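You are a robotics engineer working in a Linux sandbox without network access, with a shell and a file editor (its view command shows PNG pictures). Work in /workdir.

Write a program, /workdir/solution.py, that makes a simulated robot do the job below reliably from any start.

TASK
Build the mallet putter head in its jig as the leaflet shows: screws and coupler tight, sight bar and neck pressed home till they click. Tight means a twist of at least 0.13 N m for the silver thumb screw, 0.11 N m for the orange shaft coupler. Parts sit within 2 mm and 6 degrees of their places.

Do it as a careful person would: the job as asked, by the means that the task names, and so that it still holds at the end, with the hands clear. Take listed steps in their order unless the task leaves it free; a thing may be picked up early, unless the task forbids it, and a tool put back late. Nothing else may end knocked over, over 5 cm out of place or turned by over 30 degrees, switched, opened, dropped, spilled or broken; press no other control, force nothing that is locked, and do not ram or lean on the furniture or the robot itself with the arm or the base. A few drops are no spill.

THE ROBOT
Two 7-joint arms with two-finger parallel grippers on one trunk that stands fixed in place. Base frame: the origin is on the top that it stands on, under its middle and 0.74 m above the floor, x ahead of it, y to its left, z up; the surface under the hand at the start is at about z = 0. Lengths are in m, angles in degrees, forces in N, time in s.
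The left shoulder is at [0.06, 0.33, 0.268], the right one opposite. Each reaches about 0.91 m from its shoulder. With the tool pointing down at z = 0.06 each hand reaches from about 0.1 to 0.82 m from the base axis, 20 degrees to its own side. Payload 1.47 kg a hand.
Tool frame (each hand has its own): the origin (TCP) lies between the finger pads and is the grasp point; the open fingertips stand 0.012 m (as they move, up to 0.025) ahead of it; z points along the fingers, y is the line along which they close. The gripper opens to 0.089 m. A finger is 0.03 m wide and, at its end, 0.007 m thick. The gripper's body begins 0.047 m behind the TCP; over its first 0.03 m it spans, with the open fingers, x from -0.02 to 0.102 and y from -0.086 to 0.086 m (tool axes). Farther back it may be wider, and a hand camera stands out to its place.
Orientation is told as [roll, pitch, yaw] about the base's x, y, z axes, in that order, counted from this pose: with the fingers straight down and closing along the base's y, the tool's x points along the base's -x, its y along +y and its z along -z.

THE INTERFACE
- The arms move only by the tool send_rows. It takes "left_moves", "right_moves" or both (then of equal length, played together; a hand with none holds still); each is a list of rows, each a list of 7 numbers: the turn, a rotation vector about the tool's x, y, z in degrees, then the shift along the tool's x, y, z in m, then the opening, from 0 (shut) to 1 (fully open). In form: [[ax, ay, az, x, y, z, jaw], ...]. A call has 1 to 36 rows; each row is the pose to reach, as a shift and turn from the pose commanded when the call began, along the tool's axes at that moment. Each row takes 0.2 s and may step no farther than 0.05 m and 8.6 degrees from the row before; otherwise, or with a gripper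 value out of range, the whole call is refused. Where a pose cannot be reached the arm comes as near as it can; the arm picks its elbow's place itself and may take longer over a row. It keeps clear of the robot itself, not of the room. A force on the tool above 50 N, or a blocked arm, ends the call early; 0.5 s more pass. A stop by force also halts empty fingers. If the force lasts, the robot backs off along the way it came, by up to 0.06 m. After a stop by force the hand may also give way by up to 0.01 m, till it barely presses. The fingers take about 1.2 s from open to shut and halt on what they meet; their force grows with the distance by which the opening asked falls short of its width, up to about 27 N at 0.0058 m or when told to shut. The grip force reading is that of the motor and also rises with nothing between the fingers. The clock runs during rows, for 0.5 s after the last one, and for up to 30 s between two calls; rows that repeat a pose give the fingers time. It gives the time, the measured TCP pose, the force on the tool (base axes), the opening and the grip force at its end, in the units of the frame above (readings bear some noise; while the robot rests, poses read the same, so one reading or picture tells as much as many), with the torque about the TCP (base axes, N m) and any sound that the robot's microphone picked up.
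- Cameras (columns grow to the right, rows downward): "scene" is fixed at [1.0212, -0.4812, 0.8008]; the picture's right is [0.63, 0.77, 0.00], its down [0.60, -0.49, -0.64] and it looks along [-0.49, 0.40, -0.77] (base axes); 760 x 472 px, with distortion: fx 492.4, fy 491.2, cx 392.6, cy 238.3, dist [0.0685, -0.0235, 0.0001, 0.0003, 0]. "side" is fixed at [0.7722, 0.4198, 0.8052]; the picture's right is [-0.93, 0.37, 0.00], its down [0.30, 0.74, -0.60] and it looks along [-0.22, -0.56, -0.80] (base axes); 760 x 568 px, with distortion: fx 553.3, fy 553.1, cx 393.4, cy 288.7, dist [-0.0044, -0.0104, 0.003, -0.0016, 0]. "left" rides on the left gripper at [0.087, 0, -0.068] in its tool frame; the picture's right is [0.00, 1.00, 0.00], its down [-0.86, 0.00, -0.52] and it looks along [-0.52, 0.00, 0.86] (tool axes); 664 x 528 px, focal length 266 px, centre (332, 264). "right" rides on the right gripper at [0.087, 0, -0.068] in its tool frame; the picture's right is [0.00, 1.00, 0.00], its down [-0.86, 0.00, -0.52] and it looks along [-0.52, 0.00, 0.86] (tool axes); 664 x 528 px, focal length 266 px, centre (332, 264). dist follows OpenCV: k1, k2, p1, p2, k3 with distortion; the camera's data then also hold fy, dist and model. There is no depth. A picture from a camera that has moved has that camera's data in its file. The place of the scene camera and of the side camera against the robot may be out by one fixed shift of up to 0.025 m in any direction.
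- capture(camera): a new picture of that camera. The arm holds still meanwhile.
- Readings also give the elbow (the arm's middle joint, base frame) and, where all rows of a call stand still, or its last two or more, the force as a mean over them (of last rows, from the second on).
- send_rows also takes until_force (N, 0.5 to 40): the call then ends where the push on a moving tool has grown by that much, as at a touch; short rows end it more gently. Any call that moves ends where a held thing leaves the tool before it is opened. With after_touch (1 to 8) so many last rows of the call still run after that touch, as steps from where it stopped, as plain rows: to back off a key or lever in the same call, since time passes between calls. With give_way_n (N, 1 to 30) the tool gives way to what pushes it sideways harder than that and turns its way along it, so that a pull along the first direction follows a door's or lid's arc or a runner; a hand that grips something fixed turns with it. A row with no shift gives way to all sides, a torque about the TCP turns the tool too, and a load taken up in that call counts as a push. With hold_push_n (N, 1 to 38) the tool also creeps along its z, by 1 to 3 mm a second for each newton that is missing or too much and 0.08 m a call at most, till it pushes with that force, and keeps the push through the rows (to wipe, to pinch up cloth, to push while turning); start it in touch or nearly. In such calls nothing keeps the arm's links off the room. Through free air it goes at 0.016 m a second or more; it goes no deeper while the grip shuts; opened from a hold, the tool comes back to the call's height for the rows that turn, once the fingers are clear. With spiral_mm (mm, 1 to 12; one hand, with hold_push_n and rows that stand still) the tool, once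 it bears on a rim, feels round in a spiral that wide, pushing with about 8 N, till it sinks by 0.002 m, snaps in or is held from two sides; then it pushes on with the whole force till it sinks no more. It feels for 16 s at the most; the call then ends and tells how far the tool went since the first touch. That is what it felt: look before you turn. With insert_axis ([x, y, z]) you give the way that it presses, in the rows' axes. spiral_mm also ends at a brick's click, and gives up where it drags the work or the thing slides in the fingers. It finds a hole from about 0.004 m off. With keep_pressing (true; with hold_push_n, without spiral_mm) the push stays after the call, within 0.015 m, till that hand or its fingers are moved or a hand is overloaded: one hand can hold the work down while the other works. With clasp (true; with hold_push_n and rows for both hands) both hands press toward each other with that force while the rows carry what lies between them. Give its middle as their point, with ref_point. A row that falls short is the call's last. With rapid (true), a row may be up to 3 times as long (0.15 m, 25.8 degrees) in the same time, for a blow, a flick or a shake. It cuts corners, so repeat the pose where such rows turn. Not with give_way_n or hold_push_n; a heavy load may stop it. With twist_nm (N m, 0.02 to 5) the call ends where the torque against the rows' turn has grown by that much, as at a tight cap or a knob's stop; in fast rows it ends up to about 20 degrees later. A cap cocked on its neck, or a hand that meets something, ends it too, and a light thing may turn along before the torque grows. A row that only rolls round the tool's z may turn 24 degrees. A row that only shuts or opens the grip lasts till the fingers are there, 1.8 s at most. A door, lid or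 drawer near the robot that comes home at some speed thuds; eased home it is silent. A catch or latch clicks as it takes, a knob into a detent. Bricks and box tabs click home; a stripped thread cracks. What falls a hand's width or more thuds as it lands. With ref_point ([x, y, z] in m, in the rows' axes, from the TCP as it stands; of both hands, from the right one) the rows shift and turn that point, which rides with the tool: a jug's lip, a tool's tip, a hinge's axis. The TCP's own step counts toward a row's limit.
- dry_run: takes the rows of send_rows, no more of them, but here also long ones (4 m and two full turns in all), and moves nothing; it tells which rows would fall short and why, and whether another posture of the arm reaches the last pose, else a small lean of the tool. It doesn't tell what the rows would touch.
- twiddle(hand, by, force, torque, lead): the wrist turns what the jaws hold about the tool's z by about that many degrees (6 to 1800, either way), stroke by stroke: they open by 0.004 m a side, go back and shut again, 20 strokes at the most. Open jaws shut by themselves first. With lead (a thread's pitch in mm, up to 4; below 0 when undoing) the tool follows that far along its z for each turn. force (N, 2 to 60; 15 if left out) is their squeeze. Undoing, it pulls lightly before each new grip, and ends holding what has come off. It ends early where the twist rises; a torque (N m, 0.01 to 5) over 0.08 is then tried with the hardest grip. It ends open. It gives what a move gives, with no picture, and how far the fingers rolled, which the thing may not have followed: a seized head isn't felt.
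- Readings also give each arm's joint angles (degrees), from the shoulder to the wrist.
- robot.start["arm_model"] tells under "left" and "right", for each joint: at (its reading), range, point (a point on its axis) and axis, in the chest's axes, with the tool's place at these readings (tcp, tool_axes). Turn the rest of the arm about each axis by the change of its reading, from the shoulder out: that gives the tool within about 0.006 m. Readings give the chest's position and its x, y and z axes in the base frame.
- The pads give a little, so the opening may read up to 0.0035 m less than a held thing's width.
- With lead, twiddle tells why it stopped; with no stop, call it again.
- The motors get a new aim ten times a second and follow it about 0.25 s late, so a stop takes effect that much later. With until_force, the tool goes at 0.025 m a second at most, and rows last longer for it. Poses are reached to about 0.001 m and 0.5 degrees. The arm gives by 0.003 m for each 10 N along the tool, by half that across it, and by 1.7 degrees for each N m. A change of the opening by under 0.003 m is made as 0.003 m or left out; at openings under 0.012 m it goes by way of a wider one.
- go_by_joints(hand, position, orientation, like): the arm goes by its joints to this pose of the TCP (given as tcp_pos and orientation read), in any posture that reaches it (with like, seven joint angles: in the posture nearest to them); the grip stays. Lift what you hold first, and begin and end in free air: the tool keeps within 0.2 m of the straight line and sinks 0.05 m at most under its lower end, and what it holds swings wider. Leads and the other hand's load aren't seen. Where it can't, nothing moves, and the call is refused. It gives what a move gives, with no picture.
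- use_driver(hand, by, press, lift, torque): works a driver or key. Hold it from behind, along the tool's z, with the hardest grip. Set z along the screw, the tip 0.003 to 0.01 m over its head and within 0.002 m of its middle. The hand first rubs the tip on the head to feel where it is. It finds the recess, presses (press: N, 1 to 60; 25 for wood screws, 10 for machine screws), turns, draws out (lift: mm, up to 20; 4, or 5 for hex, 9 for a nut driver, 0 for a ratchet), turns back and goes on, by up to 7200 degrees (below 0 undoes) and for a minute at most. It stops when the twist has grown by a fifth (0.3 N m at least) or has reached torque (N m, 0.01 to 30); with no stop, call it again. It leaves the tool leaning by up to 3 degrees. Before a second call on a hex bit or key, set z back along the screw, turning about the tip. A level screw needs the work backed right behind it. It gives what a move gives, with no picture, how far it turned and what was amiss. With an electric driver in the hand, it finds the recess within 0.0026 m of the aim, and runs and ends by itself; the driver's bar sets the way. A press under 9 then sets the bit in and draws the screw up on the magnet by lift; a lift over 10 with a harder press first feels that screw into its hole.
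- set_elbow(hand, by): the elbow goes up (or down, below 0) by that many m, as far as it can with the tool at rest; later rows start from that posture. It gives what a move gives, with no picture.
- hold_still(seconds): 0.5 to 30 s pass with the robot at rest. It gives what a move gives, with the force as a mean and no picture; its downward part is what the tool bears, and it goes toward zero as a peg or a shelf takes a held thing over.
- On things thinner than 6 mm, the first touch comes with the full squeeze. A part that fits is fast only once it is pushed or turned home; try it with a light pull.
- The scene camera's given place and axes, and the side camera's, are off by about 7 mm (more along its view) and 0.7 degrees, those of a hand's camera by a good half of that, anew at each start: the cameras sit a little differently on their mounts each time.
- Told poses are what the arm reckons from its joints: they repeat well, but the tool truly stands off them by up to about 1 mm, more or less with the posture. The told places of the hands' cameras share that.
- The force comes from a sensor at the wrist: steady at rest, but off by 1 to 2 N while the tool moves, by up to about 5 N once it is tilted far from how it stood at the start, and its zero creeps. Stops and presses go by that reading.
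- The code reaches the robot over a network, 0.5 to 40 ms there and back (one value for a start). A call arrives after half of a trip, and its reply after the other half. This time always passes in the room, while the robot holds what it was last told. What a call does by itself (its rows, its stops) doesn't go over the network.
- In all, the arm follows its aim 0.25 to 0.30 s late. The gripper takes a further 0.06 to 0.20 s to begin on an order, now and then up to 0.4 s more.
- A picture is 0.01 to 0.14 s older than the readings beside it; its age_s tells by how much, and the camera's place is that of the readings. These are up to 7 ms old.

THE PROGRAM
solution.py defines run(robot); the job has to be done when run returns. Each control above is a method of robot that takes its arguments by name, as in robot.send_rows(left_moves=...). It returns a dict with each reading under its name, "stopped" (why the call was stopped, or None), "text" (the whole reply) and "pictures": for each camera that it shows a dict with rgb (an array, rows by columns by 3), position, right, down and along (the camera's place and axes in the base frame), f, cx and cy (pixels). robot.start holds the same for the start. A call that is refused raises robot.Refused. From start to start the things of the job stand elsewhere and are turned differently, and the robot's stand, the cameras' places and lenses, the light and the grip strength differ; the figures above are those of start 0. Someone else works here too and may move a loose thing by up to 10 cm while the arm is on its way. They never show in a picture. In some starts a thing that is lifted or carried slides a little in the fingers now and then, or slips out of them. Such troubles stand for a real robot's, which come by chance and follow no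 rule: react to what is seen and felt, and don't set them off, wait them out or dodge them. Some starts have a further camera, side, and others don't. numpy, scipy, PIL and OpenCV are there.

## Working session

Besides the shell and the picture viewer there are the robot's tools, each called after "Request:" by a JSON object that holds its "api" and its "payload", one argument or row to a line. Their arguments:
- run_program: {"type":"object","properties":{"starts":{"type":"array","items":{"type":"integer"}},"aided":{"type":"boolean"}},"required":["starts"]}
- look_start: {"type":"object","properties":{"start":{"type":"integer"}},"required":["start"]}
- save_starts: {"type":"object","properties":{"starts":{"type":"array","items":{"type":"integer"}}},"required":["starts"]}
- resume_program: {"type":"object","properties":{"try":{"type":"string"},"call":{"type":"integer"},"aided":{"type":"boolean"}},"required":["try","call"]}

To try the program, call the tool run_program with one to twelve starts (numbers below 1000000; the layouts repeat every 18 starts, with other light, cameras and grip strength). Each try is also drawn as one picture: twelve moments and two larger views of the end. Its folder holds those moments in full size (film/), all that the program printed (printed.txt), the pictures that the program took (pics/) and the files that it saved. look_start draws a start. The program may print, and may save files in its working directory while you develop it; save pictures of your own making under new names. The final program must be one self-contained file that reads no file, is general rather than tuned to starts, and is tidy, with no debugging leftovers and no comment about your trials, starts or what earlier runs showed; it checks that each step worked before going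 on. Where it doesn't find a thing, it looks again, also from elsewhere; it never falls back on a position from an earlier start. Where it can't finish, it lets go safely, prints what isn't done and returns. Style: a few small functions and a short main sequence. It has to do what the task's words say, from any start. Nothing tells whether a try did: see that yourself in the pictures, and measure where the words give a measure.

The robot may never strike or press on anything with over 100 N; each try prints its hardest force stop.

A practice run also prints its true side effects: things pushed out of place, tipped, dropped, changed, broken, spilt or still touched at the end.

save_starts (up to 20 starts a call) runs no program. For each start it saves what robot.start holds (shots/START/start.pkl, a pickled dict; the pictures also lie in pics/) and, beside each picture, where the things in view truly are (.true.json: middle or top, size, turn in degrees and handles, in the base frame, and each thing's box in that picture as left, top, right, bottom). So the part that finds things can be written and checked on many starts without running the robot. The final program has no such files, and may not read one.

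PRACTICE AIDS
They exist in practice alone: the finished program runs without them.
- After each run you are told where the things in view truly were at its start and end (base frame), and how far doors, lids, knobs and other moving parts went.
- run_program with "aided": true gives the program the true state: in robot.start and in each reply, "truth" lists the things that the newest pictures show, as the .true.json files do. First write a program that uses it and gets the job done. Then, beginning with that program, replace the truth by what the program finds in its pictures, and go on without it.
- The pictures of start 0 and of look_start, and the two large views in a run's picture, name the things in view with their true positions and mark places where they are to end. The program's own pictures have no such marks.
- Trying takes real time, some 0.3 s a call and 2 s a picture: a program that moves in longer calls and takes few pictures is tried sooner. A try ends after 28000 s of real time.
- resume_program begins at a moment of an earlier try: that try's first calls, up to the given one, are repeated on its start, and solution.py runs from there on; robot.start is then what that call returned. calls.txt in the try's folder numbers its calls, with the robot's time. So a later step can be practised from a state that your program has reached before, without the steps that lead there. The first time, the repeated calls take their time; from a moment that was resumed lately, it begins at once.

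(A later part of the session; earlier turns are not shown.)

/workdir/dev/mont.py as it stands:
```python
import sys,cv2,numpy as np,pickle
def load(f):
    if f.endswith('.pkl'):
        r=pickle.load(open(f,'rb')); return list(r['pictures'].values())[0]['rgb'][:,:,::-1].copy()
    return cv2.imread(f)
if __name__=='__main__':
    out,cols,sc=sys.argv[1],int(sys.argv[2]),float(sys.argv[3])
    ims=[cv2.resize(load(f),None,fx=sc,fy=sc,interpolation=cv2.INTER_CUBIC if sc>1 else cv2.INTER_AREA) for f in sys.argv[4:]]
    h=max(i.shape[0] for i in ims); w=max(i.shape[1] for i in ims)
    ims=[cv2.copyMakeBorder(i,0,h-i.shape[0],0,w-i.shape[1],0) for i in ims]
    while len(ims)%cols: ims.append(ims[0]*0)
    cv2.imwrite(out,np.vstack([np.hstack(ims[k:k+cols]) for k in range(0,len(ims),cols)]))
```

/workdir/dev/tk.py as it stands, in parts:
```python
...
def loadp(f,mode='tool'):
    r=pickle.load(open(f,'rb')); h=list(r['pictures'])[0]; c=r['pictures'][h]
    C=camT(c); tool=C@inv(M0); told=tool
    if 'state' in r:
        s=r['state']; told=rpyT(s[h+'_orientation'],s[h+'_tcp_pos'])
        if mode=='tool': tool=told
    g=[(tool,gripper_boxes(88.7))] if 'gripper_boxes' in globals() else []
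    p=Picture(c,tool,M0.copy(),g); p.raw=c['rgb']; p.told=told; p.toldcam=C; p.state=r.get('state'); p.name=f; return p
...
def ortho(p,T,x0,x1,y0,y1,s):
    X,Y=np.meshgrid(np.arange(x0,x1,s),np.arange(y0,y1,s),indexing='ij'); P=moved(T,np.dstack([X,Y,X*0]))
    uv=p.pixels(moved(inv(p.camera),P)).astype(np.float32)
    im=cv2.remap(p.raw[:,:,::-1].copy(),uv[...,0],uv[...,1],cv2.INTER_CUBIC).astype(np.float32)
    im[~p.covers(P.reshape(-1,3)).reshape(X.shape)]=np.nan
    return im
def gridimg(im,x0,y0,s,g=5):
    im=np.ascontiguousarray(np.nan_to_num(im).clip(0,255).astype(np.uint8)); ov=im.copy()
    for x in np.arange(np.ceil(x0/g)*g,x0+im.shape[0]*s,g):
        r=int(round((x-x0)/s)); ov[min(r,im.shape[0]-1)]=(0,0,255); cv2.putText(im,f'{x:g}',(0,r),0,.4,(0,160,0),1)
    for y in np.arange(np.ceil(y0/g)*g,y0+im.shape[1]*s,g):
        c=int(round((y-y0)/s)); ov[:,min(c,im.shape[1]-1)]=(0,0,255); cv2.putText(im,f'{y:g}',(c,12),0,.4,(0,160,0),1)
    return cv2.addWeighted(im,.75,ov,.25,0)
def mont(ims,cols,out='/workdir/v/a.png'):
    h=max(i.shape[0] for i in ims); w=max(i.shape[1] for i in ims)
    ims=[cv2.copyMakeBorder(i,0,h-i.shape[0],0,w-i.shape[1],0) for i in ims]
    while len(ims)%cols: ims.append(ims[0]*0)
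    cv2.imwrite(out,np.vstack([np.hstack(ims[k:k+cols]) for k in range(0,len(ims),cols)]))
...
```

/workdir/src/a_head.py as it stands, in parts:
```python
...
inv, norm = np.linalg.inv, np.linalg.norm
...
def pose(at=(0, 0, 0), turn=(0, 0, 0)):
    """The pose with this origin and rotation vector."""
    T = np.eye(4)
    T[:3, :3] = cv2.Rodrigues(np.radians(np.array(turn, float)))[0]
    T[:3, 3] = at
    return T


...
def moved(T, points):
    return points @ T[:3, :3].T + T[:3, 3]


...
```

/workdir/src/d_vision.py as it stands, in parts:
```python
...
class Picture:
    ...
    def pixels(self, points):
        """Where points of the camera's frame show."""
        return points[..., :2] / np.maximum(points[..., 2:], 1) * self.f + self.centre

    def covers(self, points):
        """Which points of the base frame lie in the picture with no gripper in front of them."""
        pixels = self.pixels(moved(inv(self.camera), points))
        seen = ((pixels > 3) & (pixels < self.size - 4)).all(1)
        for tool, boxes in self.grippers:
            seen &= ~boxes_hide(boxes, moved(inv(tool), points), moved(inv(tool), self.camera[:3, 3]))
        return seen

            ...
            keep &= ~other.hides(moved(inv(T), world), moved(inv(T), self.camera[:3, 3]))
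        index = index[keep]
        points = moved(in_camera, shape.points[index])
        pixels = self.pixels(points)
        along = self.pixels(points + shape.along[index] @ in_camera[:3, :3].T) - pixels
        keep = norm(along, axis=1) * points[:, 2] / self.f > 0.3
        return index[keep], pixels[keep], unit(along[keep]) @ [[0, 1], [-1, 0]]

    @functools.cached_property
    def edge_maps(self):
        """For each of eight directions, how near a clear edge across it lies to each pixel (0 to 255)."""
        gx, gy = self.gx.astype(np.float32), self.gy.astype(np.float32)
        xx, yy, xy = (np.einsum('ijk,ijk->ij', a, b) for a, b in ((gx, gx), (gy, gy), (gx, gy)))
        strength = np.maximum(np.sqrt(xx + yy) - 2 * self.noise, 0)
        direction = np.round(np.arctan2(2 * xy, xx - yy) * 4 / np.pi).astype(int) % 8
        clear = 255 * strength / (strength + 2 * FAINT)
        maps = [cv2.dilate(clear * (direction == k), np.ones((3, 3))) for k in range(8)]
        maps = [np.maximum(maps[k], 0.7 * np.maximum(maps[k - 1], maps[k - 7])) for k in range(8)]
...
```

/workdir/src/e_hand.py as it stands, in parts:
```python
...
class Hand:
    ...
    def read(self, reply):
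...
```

View /workdir/start0/pics/000_scene.png

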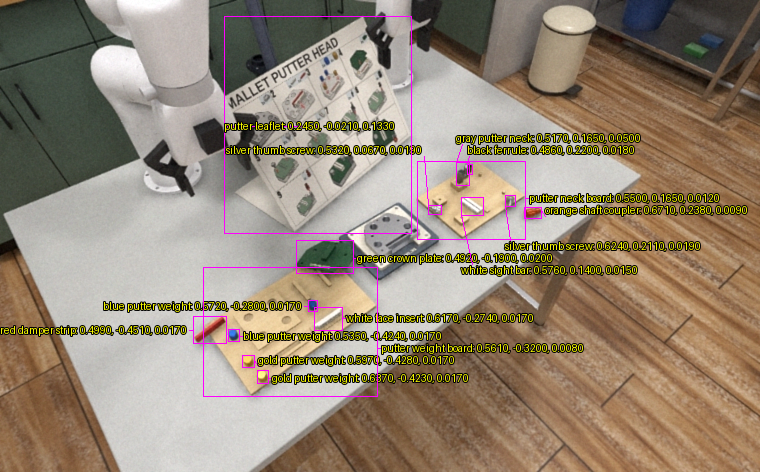

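```bash
cd /workdir; ls runs/003_start0/*.pkl runs/004_start2/*.pkl | xargs -n1 basename | tr '\n' ' '; echo; python3 - <<'E'
import json,glob
for n in (0,2):
    seen={}
    for f in glob.glob(f'shots/{n}/pics/*true.json'):
        for t in json.load(open(f))['things']:
            seen[(t['name'],tuple(t.get('centre',t.get('top'))))]=t
    for k,t in sorted(seen.items()): print(n,{a:b for a,b in t.items() if a!='box'})
E
```

```text
bar180.pkl bar90.pkl coup160.pkl coup70.pkl crown120.pkl crown30.pkl damp100.pkl damp180.pkl fer270.pkl gold180.pkl ins0.pkl ins180.pkl ins90.pkl l0.pkl l1.pkl l2.pkl l3.pkl l4.pkl l5.pkl neck0.pkl neck180.pkl neck90.pkl screw130.pkl screw40.pkl g0.pkl g1.pkl g10.pkl g11.pkl g2.pkl g3.pkl g4.pkl g5.pkl g6.pkl g7.pkl g8.pkl g9.pkl jl0.pkl jl1.pkl jl2.pkl jl3.pkl jl4.pkl jl5.pkl jl6.pkl jl7.pkl jl8.pkl jl9.pkl jr0.pkl jr1.pkl jr2.pkl jr3.pkl jr4.pkl jr5.pkl jr6.pkl jr7.pkl jr8.pkl jr9.pkl nb0.pkl nb1.pkl nb2.pkl nb3.pkl nb4.pkl nb5.pkl wb0.pkl wb1.pkl wb2.pkl wb3.pkl wb4.pkl wb5.pkl 
0 {'name': 'black ferrule', 'centre': [0.486, 0.22, 0.018], 'size': [0.015, 0.015, 0.018], 'yaw': -176.0, 'tilt': 0, 'foot_top_z': [0.009, 0.027]}
0 {'name': 'blue putter weight', 'centre': [0.535, -0.424, 0.017], 'size': [0.016, 0.016, 0.016], 'yaw': -112.0, 'tilt': 0, 'foot_top_z': [0.009, 0.025]}
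0 {'name': 'blue putter weight', 'centre': [0.572, -0.28, 0.017], 'size': [0.016, 0.016, 0.016], 'yaw': 167.0, 'tilt': 0, 'foot_top_z': [0.009, 0.025]}
0 {'name': 'gold putter weight', 'centre': [0.597, -0.428, 0.017], 'size': [0.016, 0.016, 0.016], 'yaw': -12.0, 'tilt': 0, 'foot_top_z': [0.009, 0.025]}
0 {'name': 'gold putter weight', 'centre': [0.637, -0.423, 0.017], 'size': [0.016, 0.016, 0.016], 'yaw': -144.0, 'tilt': 0, 'foot_top_z': [0.009, 0.025]}
0 {'name': 'gray putter neck', 'centre': [0.517, 0.165, 0.05], 'size': [0.015, 0.026, 0.079], 'yaw': 90.0, 'tilt': 0, 'foot_top_z': [0.011, 0.09]}
0 {'name': 'green crown plate', 'centre': [0.492, -0.19, 0.02], 'size': [0.108, 0.086, 0.013], 'yaw': 31.0, 'tilt': 13, 'foot_top_z': [-0.002, 0.042]}
0 {'name': 'orange shaft coupler', 'centre': [0.671, 0.238, 0.009], 'size': [0.019, 0.019, 0.034], 'yaw': 160.0, 'tilt': 90, 'foot_top_z': [-0.004, 0.021]}
0 {'name': 'putter leaflet', 'centre': [0.245, -0.021, 0.133], 'size': [0.42, 0.193, 0.265], 'yaw': 103.0, 'tilt': 0, 'foot_top_z': [0.0, 0.265]}
0 {'name': 'putter neck board', 'centre': [0.55, 0.165, 0.012], 'size': [0.2, 0.15, 0.024], 'yaw': 90.0, 'tilt': 0, 'foot_top_z': [0.0, 0.024]}
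0 {'name': 'putter weight board', 'centre': [0.561, -0.32, 0.008], 'size': [0.27, 0.17, 0.016], 'yaw': 91.0, 'tilt': 0, 'foot_top_z': [0.0, 0.016]}
0 {'name': 'red damper strip', 'centre': [0.499, -0.451, 0.017], 'size': [0.058, 0.005, 0.016], 'yaw': -82.0, 'tilt': 0, 'foot_top_z': [0.009, 0.025]}
0 {'name': 'silver thumb screw', 'centre': [0.532, 0.067, 0.019], 'size': [0.019, 0.019, 0.027], 'yaw': 38.0, 'tilt': 97, 'foot_top_z': [0.008, 0.031]}
0 {'name': 'silver thumb screw', 'centre': [0.624, 0.211, 0.019], 'size': [0.019, 0.019, 0.027], 'yaw': 130.0, 'tilt': 97, 'foot_top_z': [0.008, 0.031]}
0 {'name': 'white face insert', 'centre': [0.617, -0.274, 0.017], 'size': [0.058, 0.008, 0.016], 'yaw': 91.0, 'tilt': 0, 'foot_top_z': [0.009, 0.025]}
0 {'name': 'white sight bar', 'centre': [0.576, 0.14, 0.015], 'size': [0.018, 0.05, 0.012], 'yaw': -86.0, 'tilt': 0, 'foot_top_z': [0.009, 0.021]}
2 {'name': 'black ferrule', 'centre': [0.483, 0.217, 0.018], 'size': [0.015, 0.015, 0.018], 'yaw': 7.0, 'tilt': 0, 'foot_top_z': [0.009, 0.027]}
2 {'name': 'blue putter weight', 'centre': [0.459, -0.317, 0.008], 'size': [0.016, 0.016, 0.016], 'yaw': -101.0, 'tilt': 0, 'foot_top_z': [0.0, 0.016]}
2 {'name': 'blue putter weight', 'centre': [0.618, -0.291, 0.017], 'size': [0.016, 0.016, 0.016], 'yaw': -23.0, 'tilt': 0, 'foot_top_z': [0.009, 0.025]}
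2 {'name': 'gold putter weight', 'centre': [0.502, -0.293, 0.017], 'size': [0.016, 0.016, 0.016], 'yaw': 154.0, 'tilt': 0, 'foot_top_z': [0.009, 0.025]}
2 {'name': 'gold putter weight', 'centre': [0.562, -0.299, 0.017], 'size': [0.016, 0.016, 0.016], 'yaw': 64.0, 'tilt': 0, 'foot_top_z': [0.009, 0.025]}
2 {'name': 'gray putter neck', 'centre': [0.52, 0.311, 0.05], 'size': [0.015, 0.026, 0.079], 'yaw': 89.0, 'tilt': 0, 'foot_top_z': [0.011, 0.09]}
2 {'name': 'green crown plate', 'centre': [0.513, -0.113, 0.023], 'size': [0.108, 0.086, 0.013], 'yaw': 92.0, 'tilt': 0, 'foot_top_z': [0.016, 0.029]}
2 {'name': 'mallet head', 'centre': [0.527, 0.09, 0.023], 'size': [0.108, 0.086, 0.024], 'yaw': 90.0, 'tilt': 0, 'foot_top_z': [0.011, 0.035]}
2 {'name': 'orange shaft coupler', 'centre': [0.497, 0.364, 0.019], 'size': [0.019, 0.019, 0.034], 'yaw': -99.0, 'tilt': 90, 'foot_top_z': [0.009, 0.028]}
2 {'name': 'putter leaflet', 'centre': [0.241, 0.073, 0.133], 'size': [0.42, 0.193, 0.265], 'yaw': 91.0, 'tilt': 0, 'foot_top_z': [0.0, 0.265]}
2 {'name': 'putter weight board', 'centre': [0.547, -0.179, 0.008], 'size': [0.27, 0.17, 0.016], 'yaw': 92.0, 'tilt': 0, 'foot_top_z': [0.0, 0.016]}
2 {'name': 'red damper strip', 'centre': [0.48, -0.029, 0.008], 'size': [0.058, 0.005, 0.016], 'yaw': 2.0, 'tilt': 0, 'foot_top_z': [0.0, 0.016]}
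2 {'name': 'silver thumb screw', 'centre': [0.503, 0.191, 0.01], 'size': [0.019, 0.019, 0.027], 'yaw': 56.0, 'tilt': 97, 'foot_top_z': [-0.004, 0.025]}
2 {'name': 'silver thumb screw', 'centre': [0.535, 0.358, 0.019], 'size': [0.019, 0.019, 0.027], 'yaw': -41.0, 'tilt': 97, 'foot_top_z': [0.008, 0.031]}
2 {'name': 'white face insert', 'centre': [0.585, -0.099, 0.017], 'size': [0.058, 0.008, 0.016], 'yaw': -102.0, 'tilt': 0, 'foot_top_z': [0.009, 0.025]}
2 {'name': 'white sight bar', 'centre': [0.498, 0.408, 0.015], 'size': [0.018, 0.05, 0.012], 'yaw': 70.0, 'tilt': 0, 'foot_top_z': [0.009, 0.021]}
```

```bash
cd /workdir; cat > dev/c1.py <<'E'
exec(open('/workdir/dev/tk.py').read())
K=pickle.load(open('dev/mounts.pkl','rb'))
def L0(name):
    p=loadp(f'runs/003_start0/{name}.pkl'); h='l' if name[:3] in('scr','cou','bar','nec','fer') or name[0]=='l' else 'r'
    p.mount=K[h+'0']; return p
def cropat(p,at,r=30,size=400):
    c=moved(inv(p.camera),np.array(at,float)); u=p.pixels(c); R=r*p.f/c[2]; s=size/(2*R)
    A=np.array([[s,0,size/2-s*u[0]],[0,s,size/2-s*u[1]]])
    return cv2.warpAffine(p.raw[:,:,::-1],A,(size,size),flags=cv2.INTER_CUBIC)
E
cat > dev/t.py <<'E'
exec(open('/workdir/dev/c1.py').read())
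ims=[cropat(L0(n),at,r) for n,at,r in [('screw40',(532,67,19),22),('screw130',(532,67,19),22),('screw40',(624,211,19),22),('screw130',(624,211,19),22),('coup70',(671,238,9),25),('coup160',(671,238,9),25),('fer270',(486,220,18),20),('gold180',(597,-428,17),20),('bar90',(576,140,15),35),('bar180',(576,140,15),35),('ins0',(617,-274,17),38),('ins90',(617,-274,17),38)]]
mont(ims,4)
E
python3 dev/t.py
```

```text
(no output)
```

View /workdir/v/a.png

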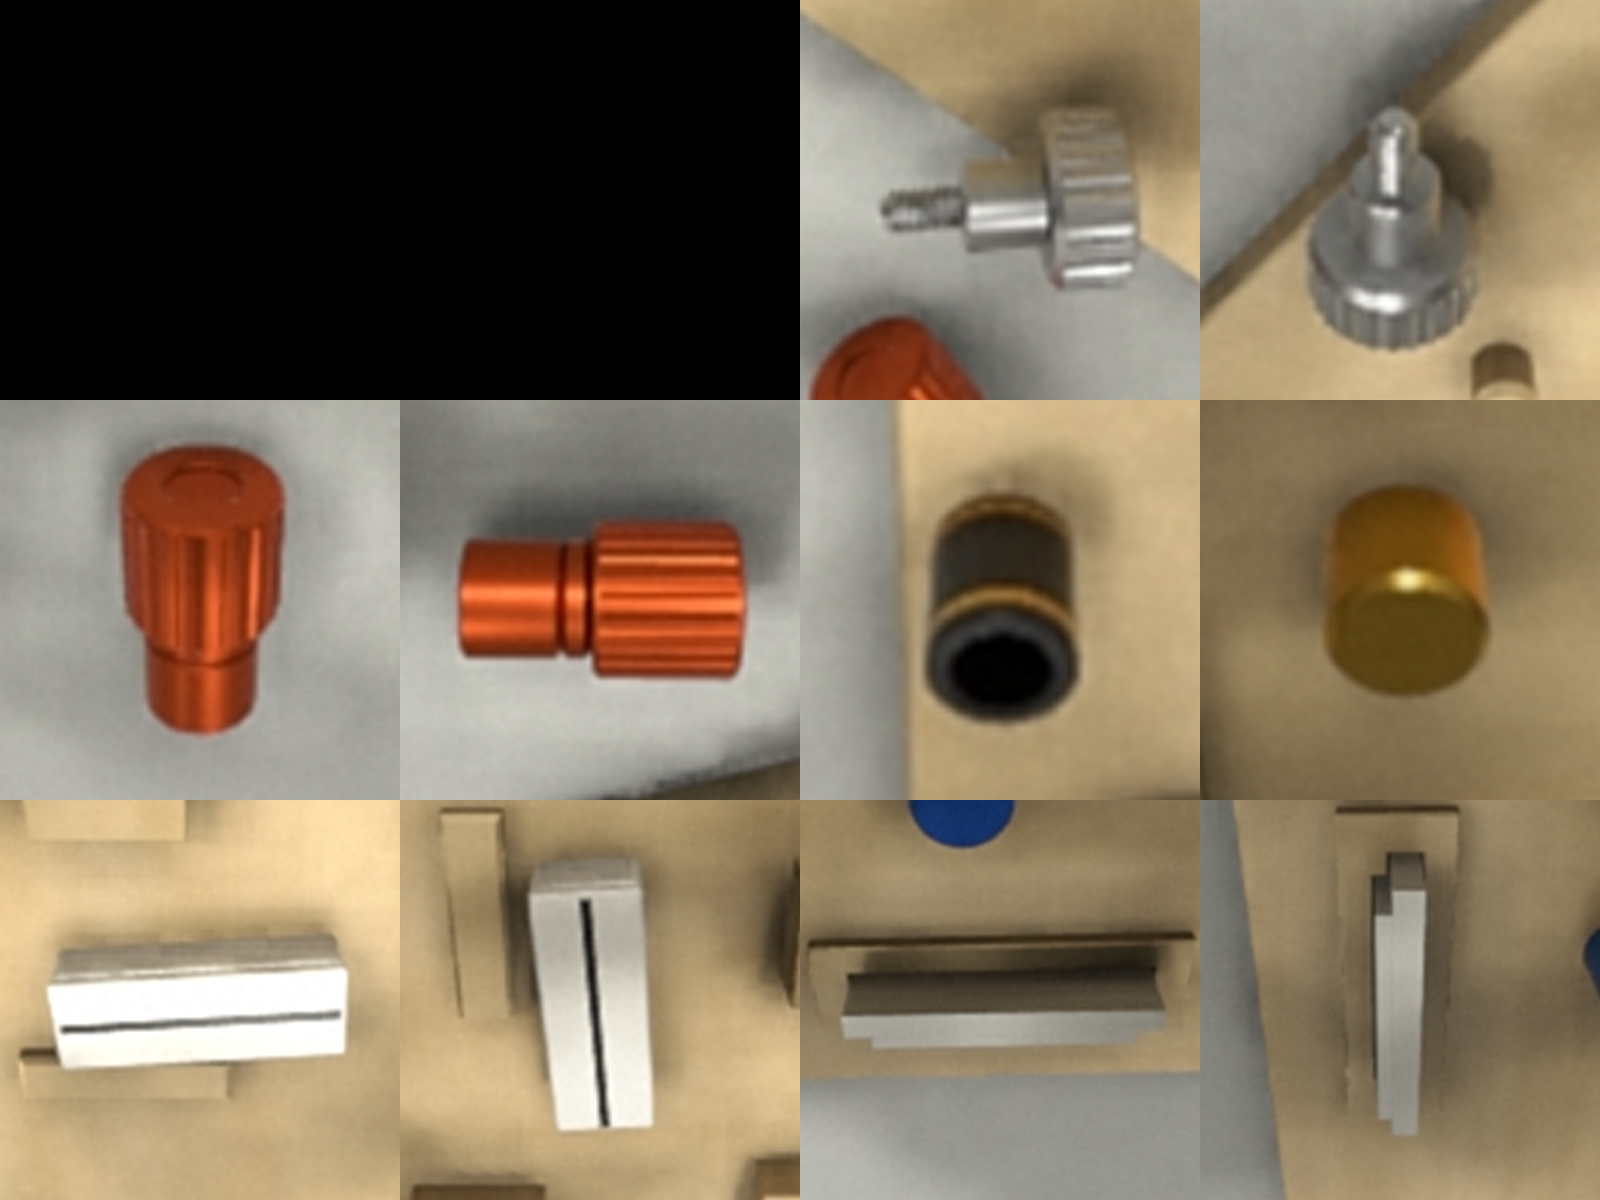

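```bash
cd /workdir; cat > dev/t.py <<'E'
exec(open('/workdir/dev/c1.py').read())
ims=[cropat(L0(n),at,r,530) for n,at,r in [('crown30',(492,-190,20),75),('crown120',(492,-190,20),75),('damp100',(499,-451,17),40),('neck0',(517,165,55),55),('neck90',(517,165,55),55),('neck180',(517,165,55),55)]]
mont(ims,3)
E
python3 dev/t.py; python3 dev/mont.py v/b.png 3 0.8 runs/004_start2/{wb0,wb2,wb4,nb0,nb2,nb4}.pkl
```

```text
(no output)
```

View /workdir/v/a.png

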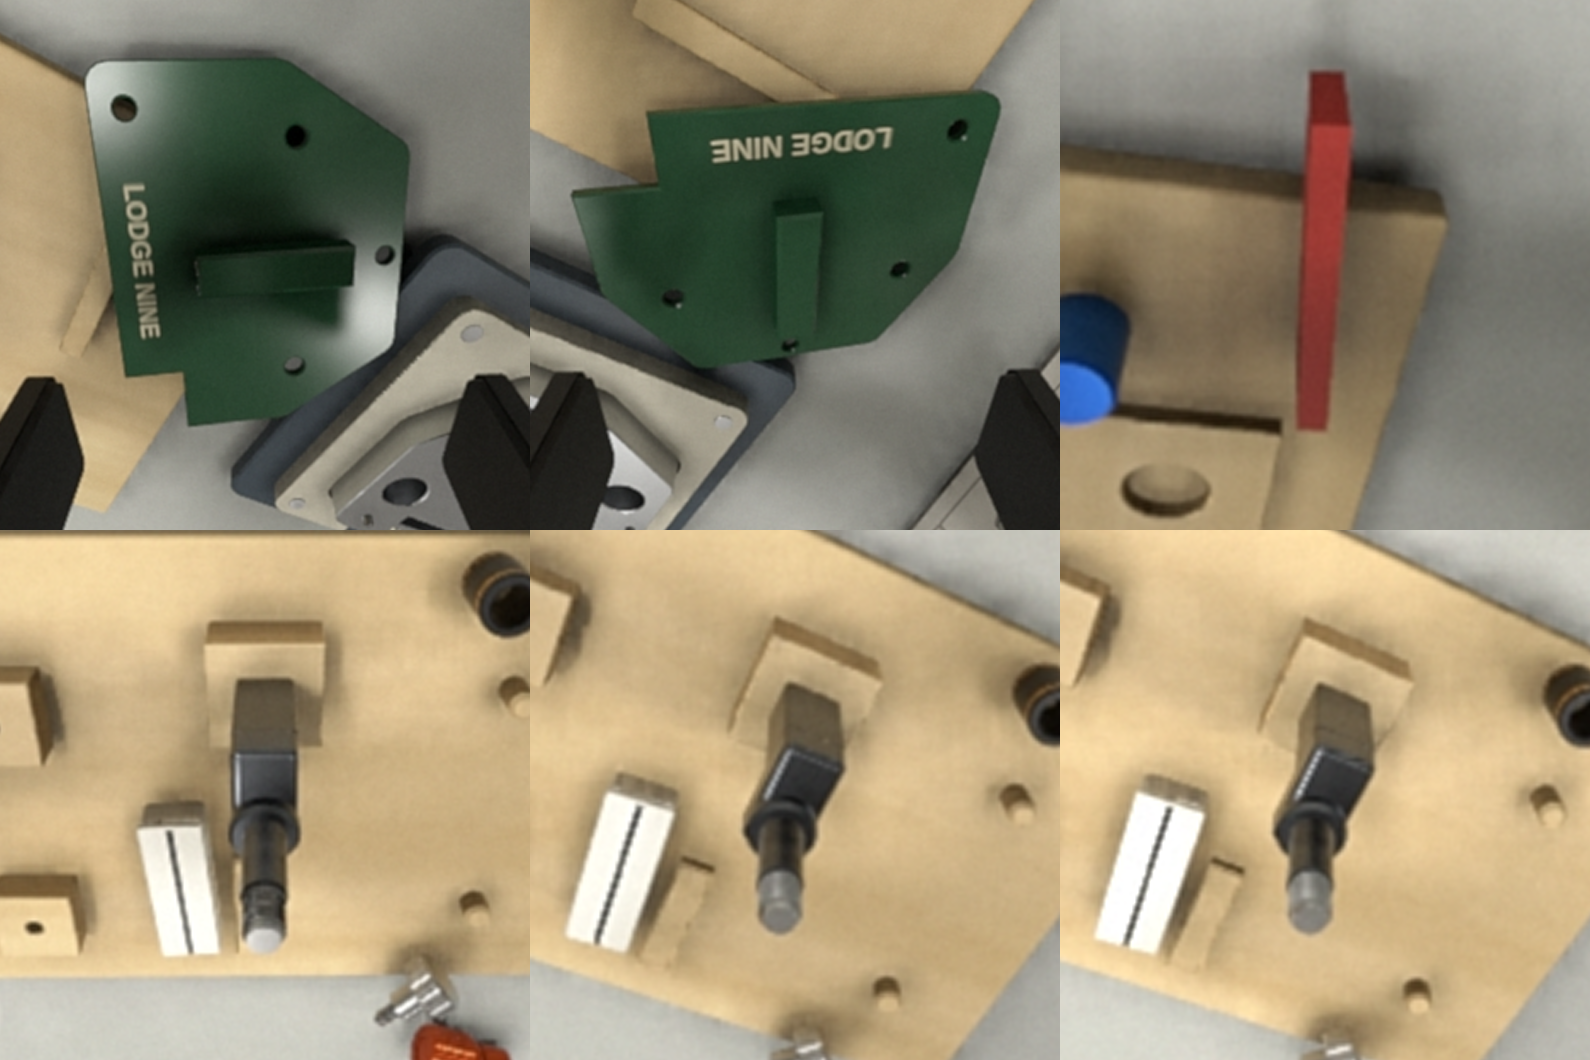

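View /workdir/v/b.png

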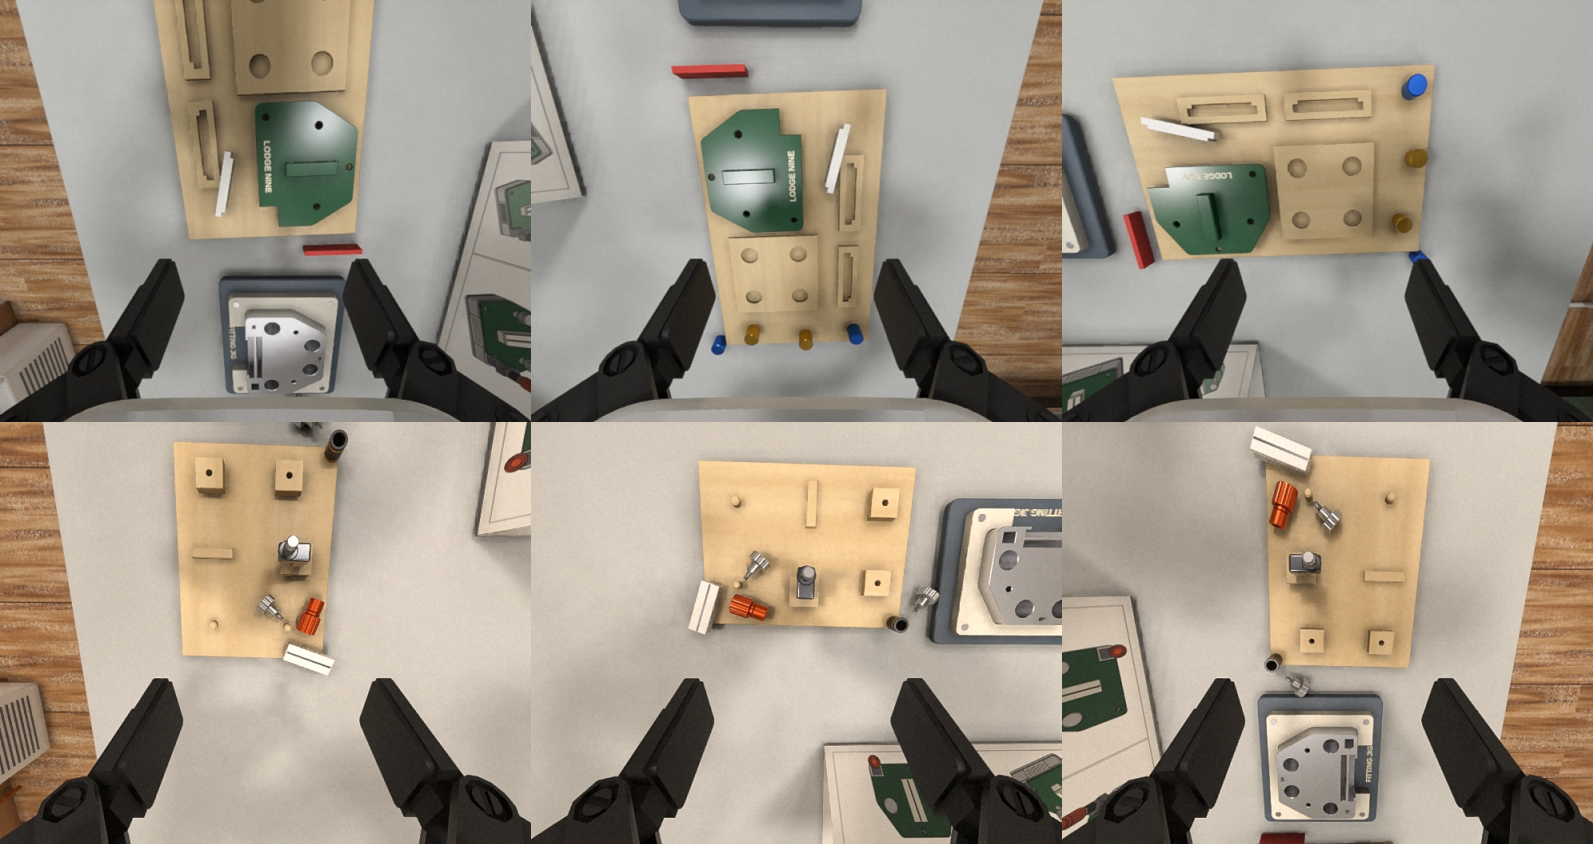

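```bash
cd /workdir; cat >> dev/c1.py <<'E'
import json
def truth(n):
    seen={}
    for f in glob.glob(f'shots/{n%18}/pics/*true.json'):
        for t in json.load(open(f))['things']: seen[(t['name'],tuple(t.get('centre',t.get('top'))))]=t
    return list(seen.values())
def tr(n,word): return [t for t in truth(n) if word in t['name']]
def ctr(t): return np.array(t['centre'])*1e3
SW={int(d.split('start')[1]):d for d in glob.glob('runs/00[56]_*')}
def sweep(n,h,ks=('o',*range(9))):
    P=[loadp(f'{SW[n]}/{h}{k}.pkl') for k in ks]
    for p in P: p.mount=K[h+str(n)]
    return P
def L2(name):
    p=loadp(f'runs/004_start2/{name}.pkl'); p.mount=K[list(pickle.load(open(p.name,'rb'))['pictures'])[0][0]+'2']; return p
E
cat > dev/t.py <<'E'
exec(open('/workdir/dev/c1.py').read())
ims=[]
for n in (4,10):
    at=ctr(tr(n,'gray')[0])
    for p in sweep(n,'l',range(9)):
        if p.covers(at[None])[0]: ims.append(cropat(p,at,55,400))
mont(ims[:12],4)
E
python3 dev/t.py
```

```text
(no output)
```

View /workdir/v/a.png

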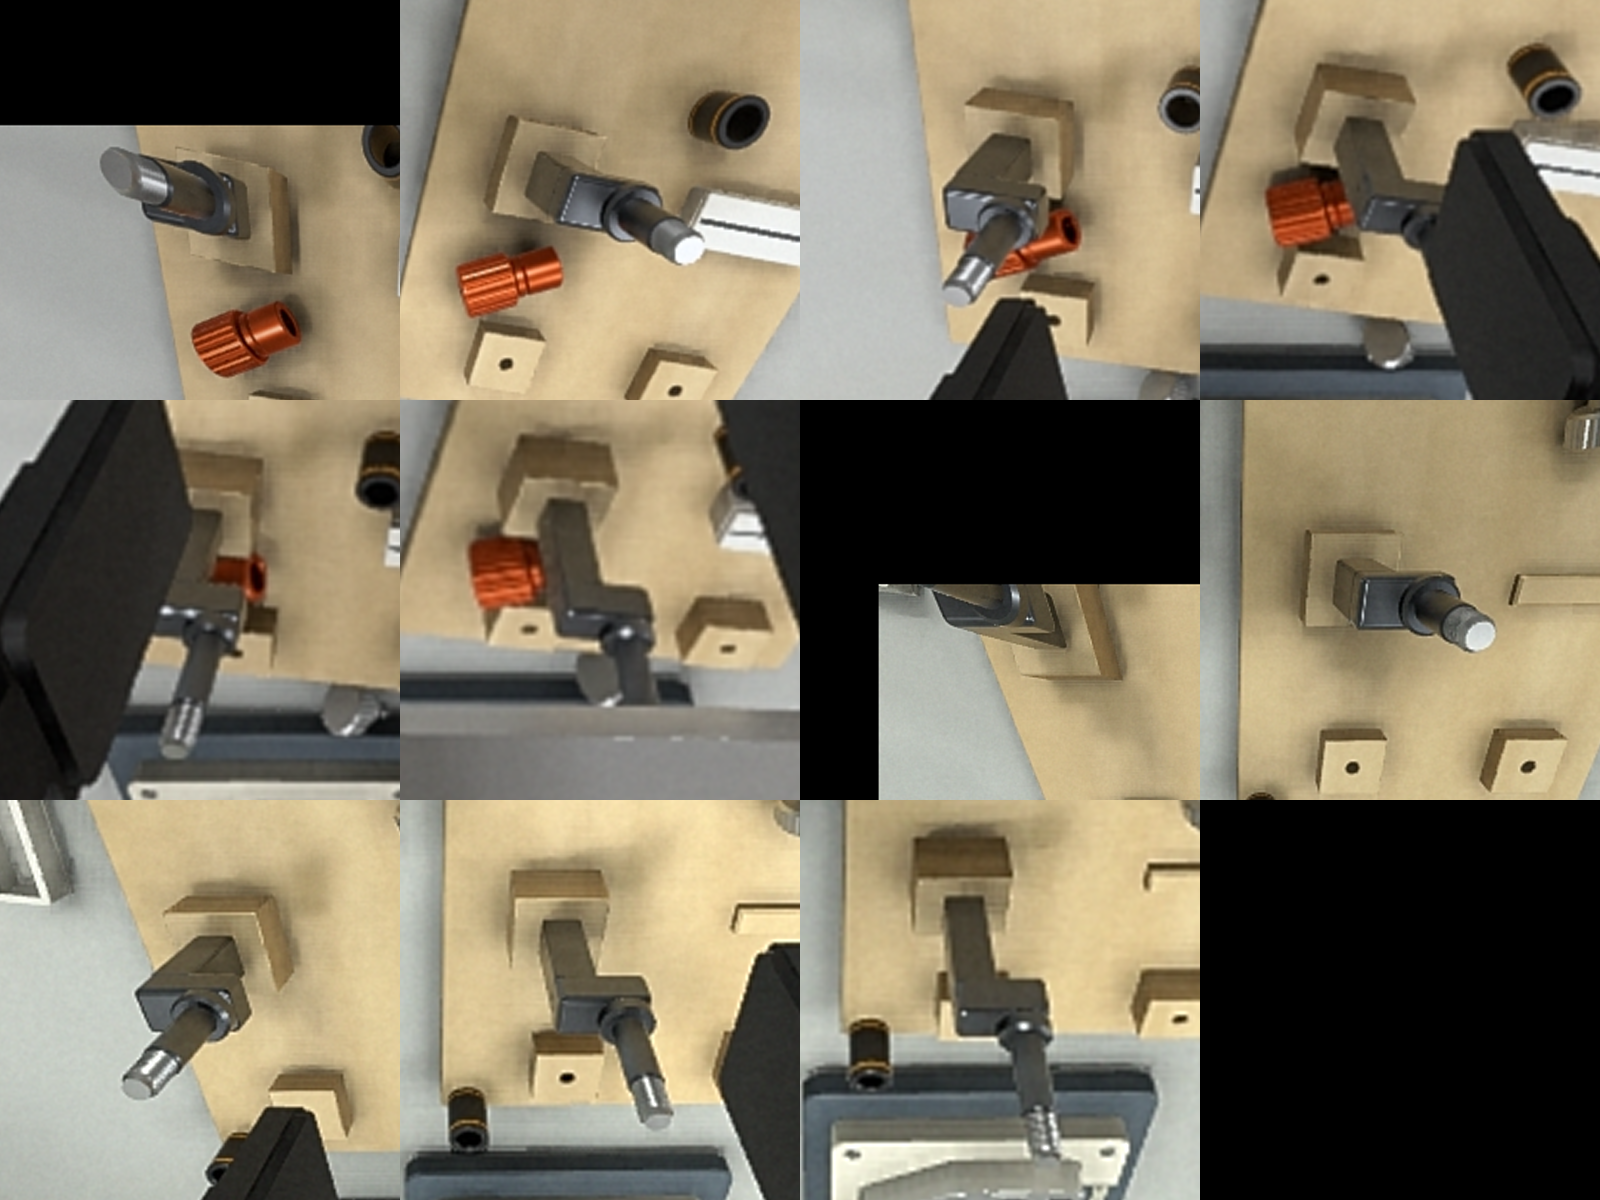

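```bash
cd /workdir; cat > dev/t.py <<'E'
exec(open('/workdir/dev/c1.py').read())
ims=[]
def med(P,T,*a):
    import warnings; warnings.simplefilter('ignore')
    return gridimg(np.nanmedian([ortho(p,T,*a) for p in P],0),a[0],a[2],a[4],10)
t=tr(10,'neck board')[0]; print(t)
T=pose((*ctr(t)[:2],24),(0,0,t['yaw']-90)); ims.append(med(sweep(10,'l',range(2,7)),T,-85,85,-110,110,.3))
T=pose((*ctr(t)[:2],15),(0,0,t['yaw']-90)); ims.append(med(sweep(10,'l',range(2,7)),T,-85,85,-110,110,.3))
mont(ims,2,'v/a.png'); ims=[]
for n in (4,12):
    t=tr(n,'weight board')[0]; print(t)
    T=pose((*ctr(t)[:2],15),(0,0,t['yaw']-90)); ims.append(med(sweep(n,'r',range(2,8)),T,-95,95,-145,145,.3))
mont(ims,1,'v/b.png')
E
python3 dev/t.py
```

```text
Traceback (most recent call last):
  File "/workdir/dev/t.py", line 6, in <module>
    t=tr(10,'neck board')[0]; print(t)
      ~~~~~~~~~~~~~~~~~~~^^^
IndexError: list index out of range
```

View /workdir/v/a.png

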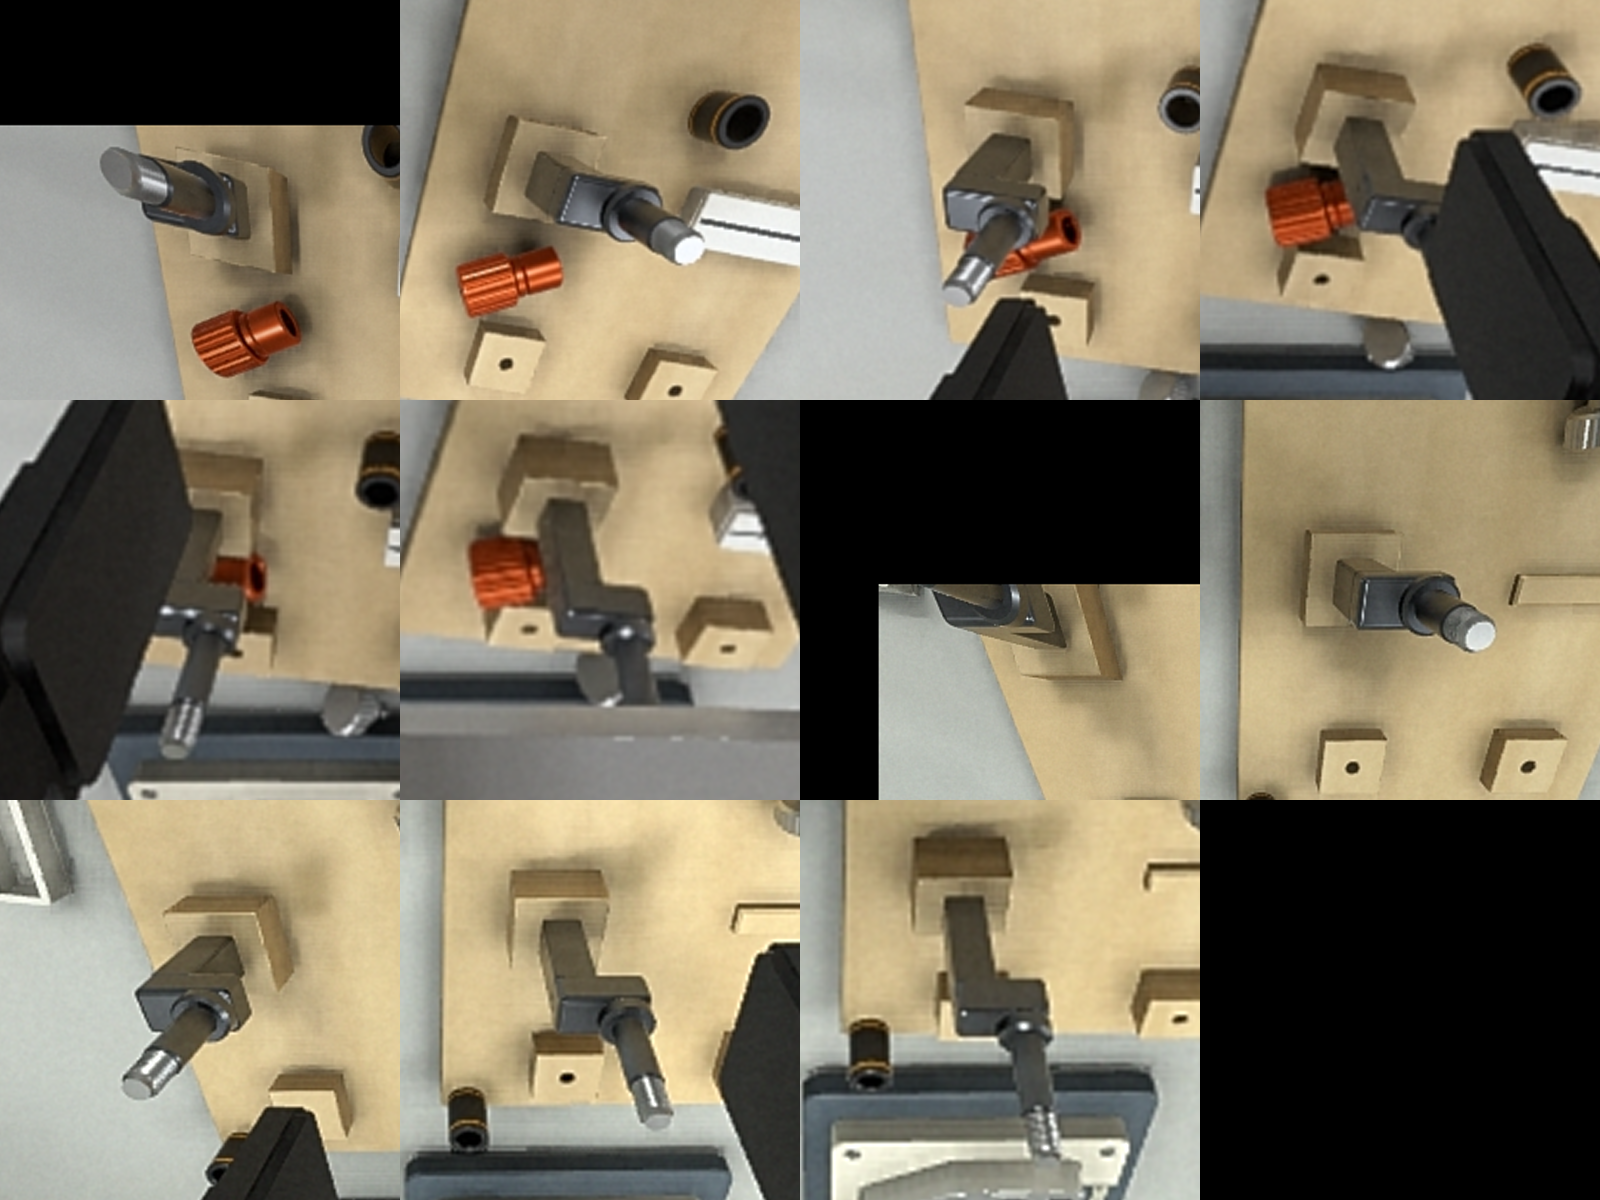

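View /workdir/v/b.png

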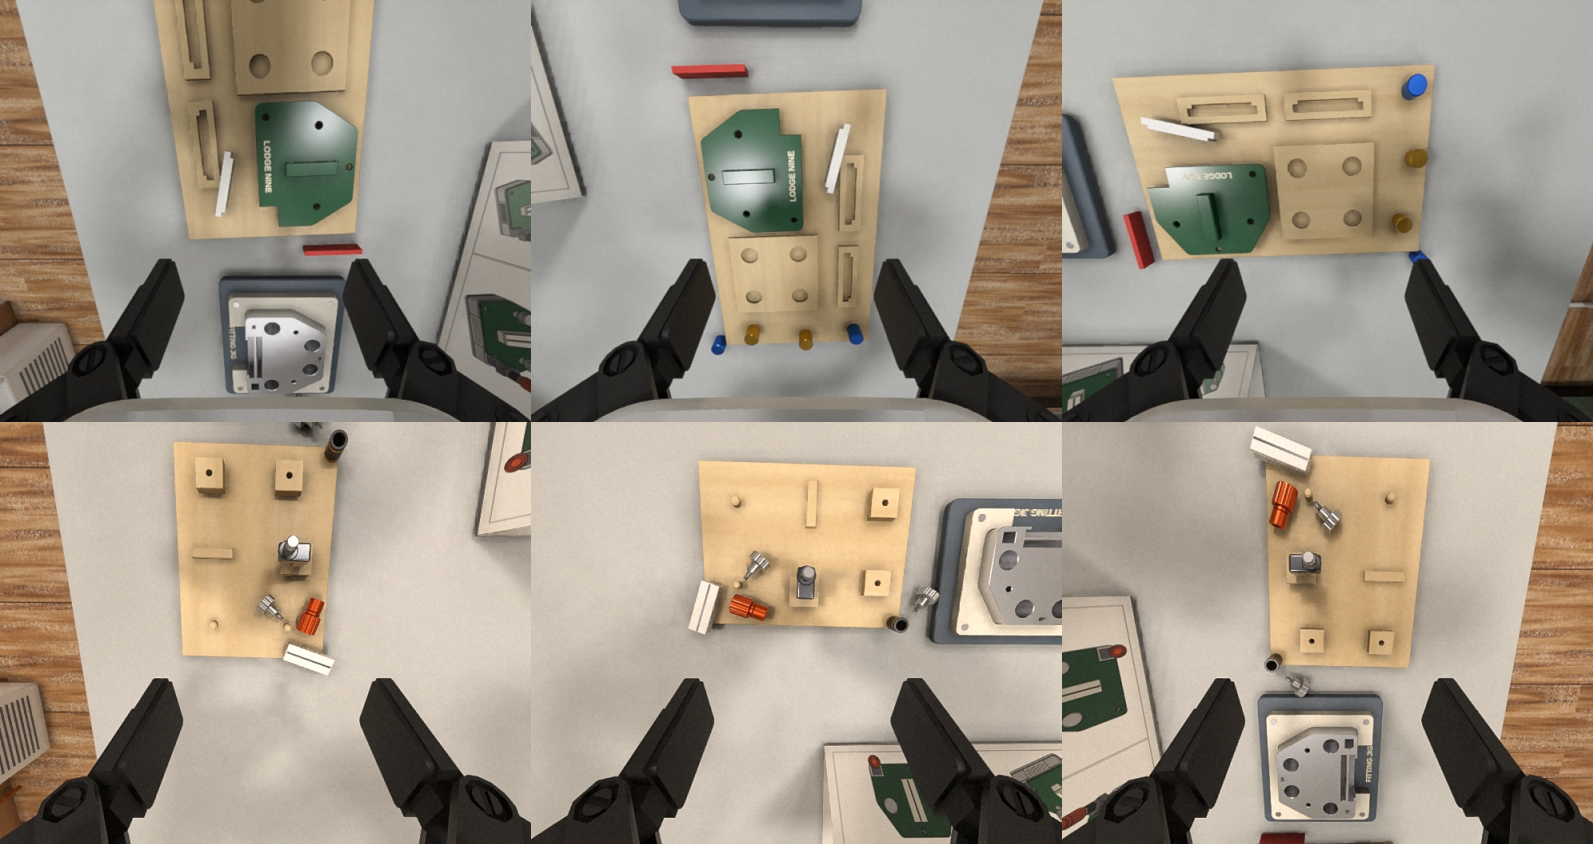

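```bash
cd /workdir; python3 - <<'E'
import re
s=open('dev/c1.py').read()
s=s.replace("    return list(seen.values())\n","""    out=list(seen.values())
    for f in glob.glob(f'runs/00[56]_start{n}/[lr]?.pkl'):
        for t in pickle.load(open(f,'rb')).get('truth') or []:
            if not any(u['name']==t['name'] and norm(ctr(u)-ctr(t))<8 for u in out): out.append(t)
    return out
""").replace("def truth(n):","@functools.cache\ndef truth(n):")
open('dev/c1.py','w').write(s)
E
python3 dev/t.py
```

```text
{'name': 'putter neck board', 'centre': [0.55, 0.165, 0.012], 'size': [0.2, 0.15, 0.024], 'yaw': 90.0, 'tilt': 0, 'foot_top_z': [0.0, 0.024]}
{'name': 'putter weight board', 'centre': [0.555, -0.123, 0.008], 'size': [0.27, 0.17, 0.016], 'yaw': 88.0, 'tilt': 0, 'foot_top_z': [0.0, 0.016]}
{'name': 'putter weight board', 'centre': [0.548, -0.226, 0.008], 'size': [0.27, 0.17, 0.016], 'yaw': 88.0, 'tilt': 0, 'foot_top_z': [0.0, 0.016], 'box': [0, 206, 181, 316]}
```

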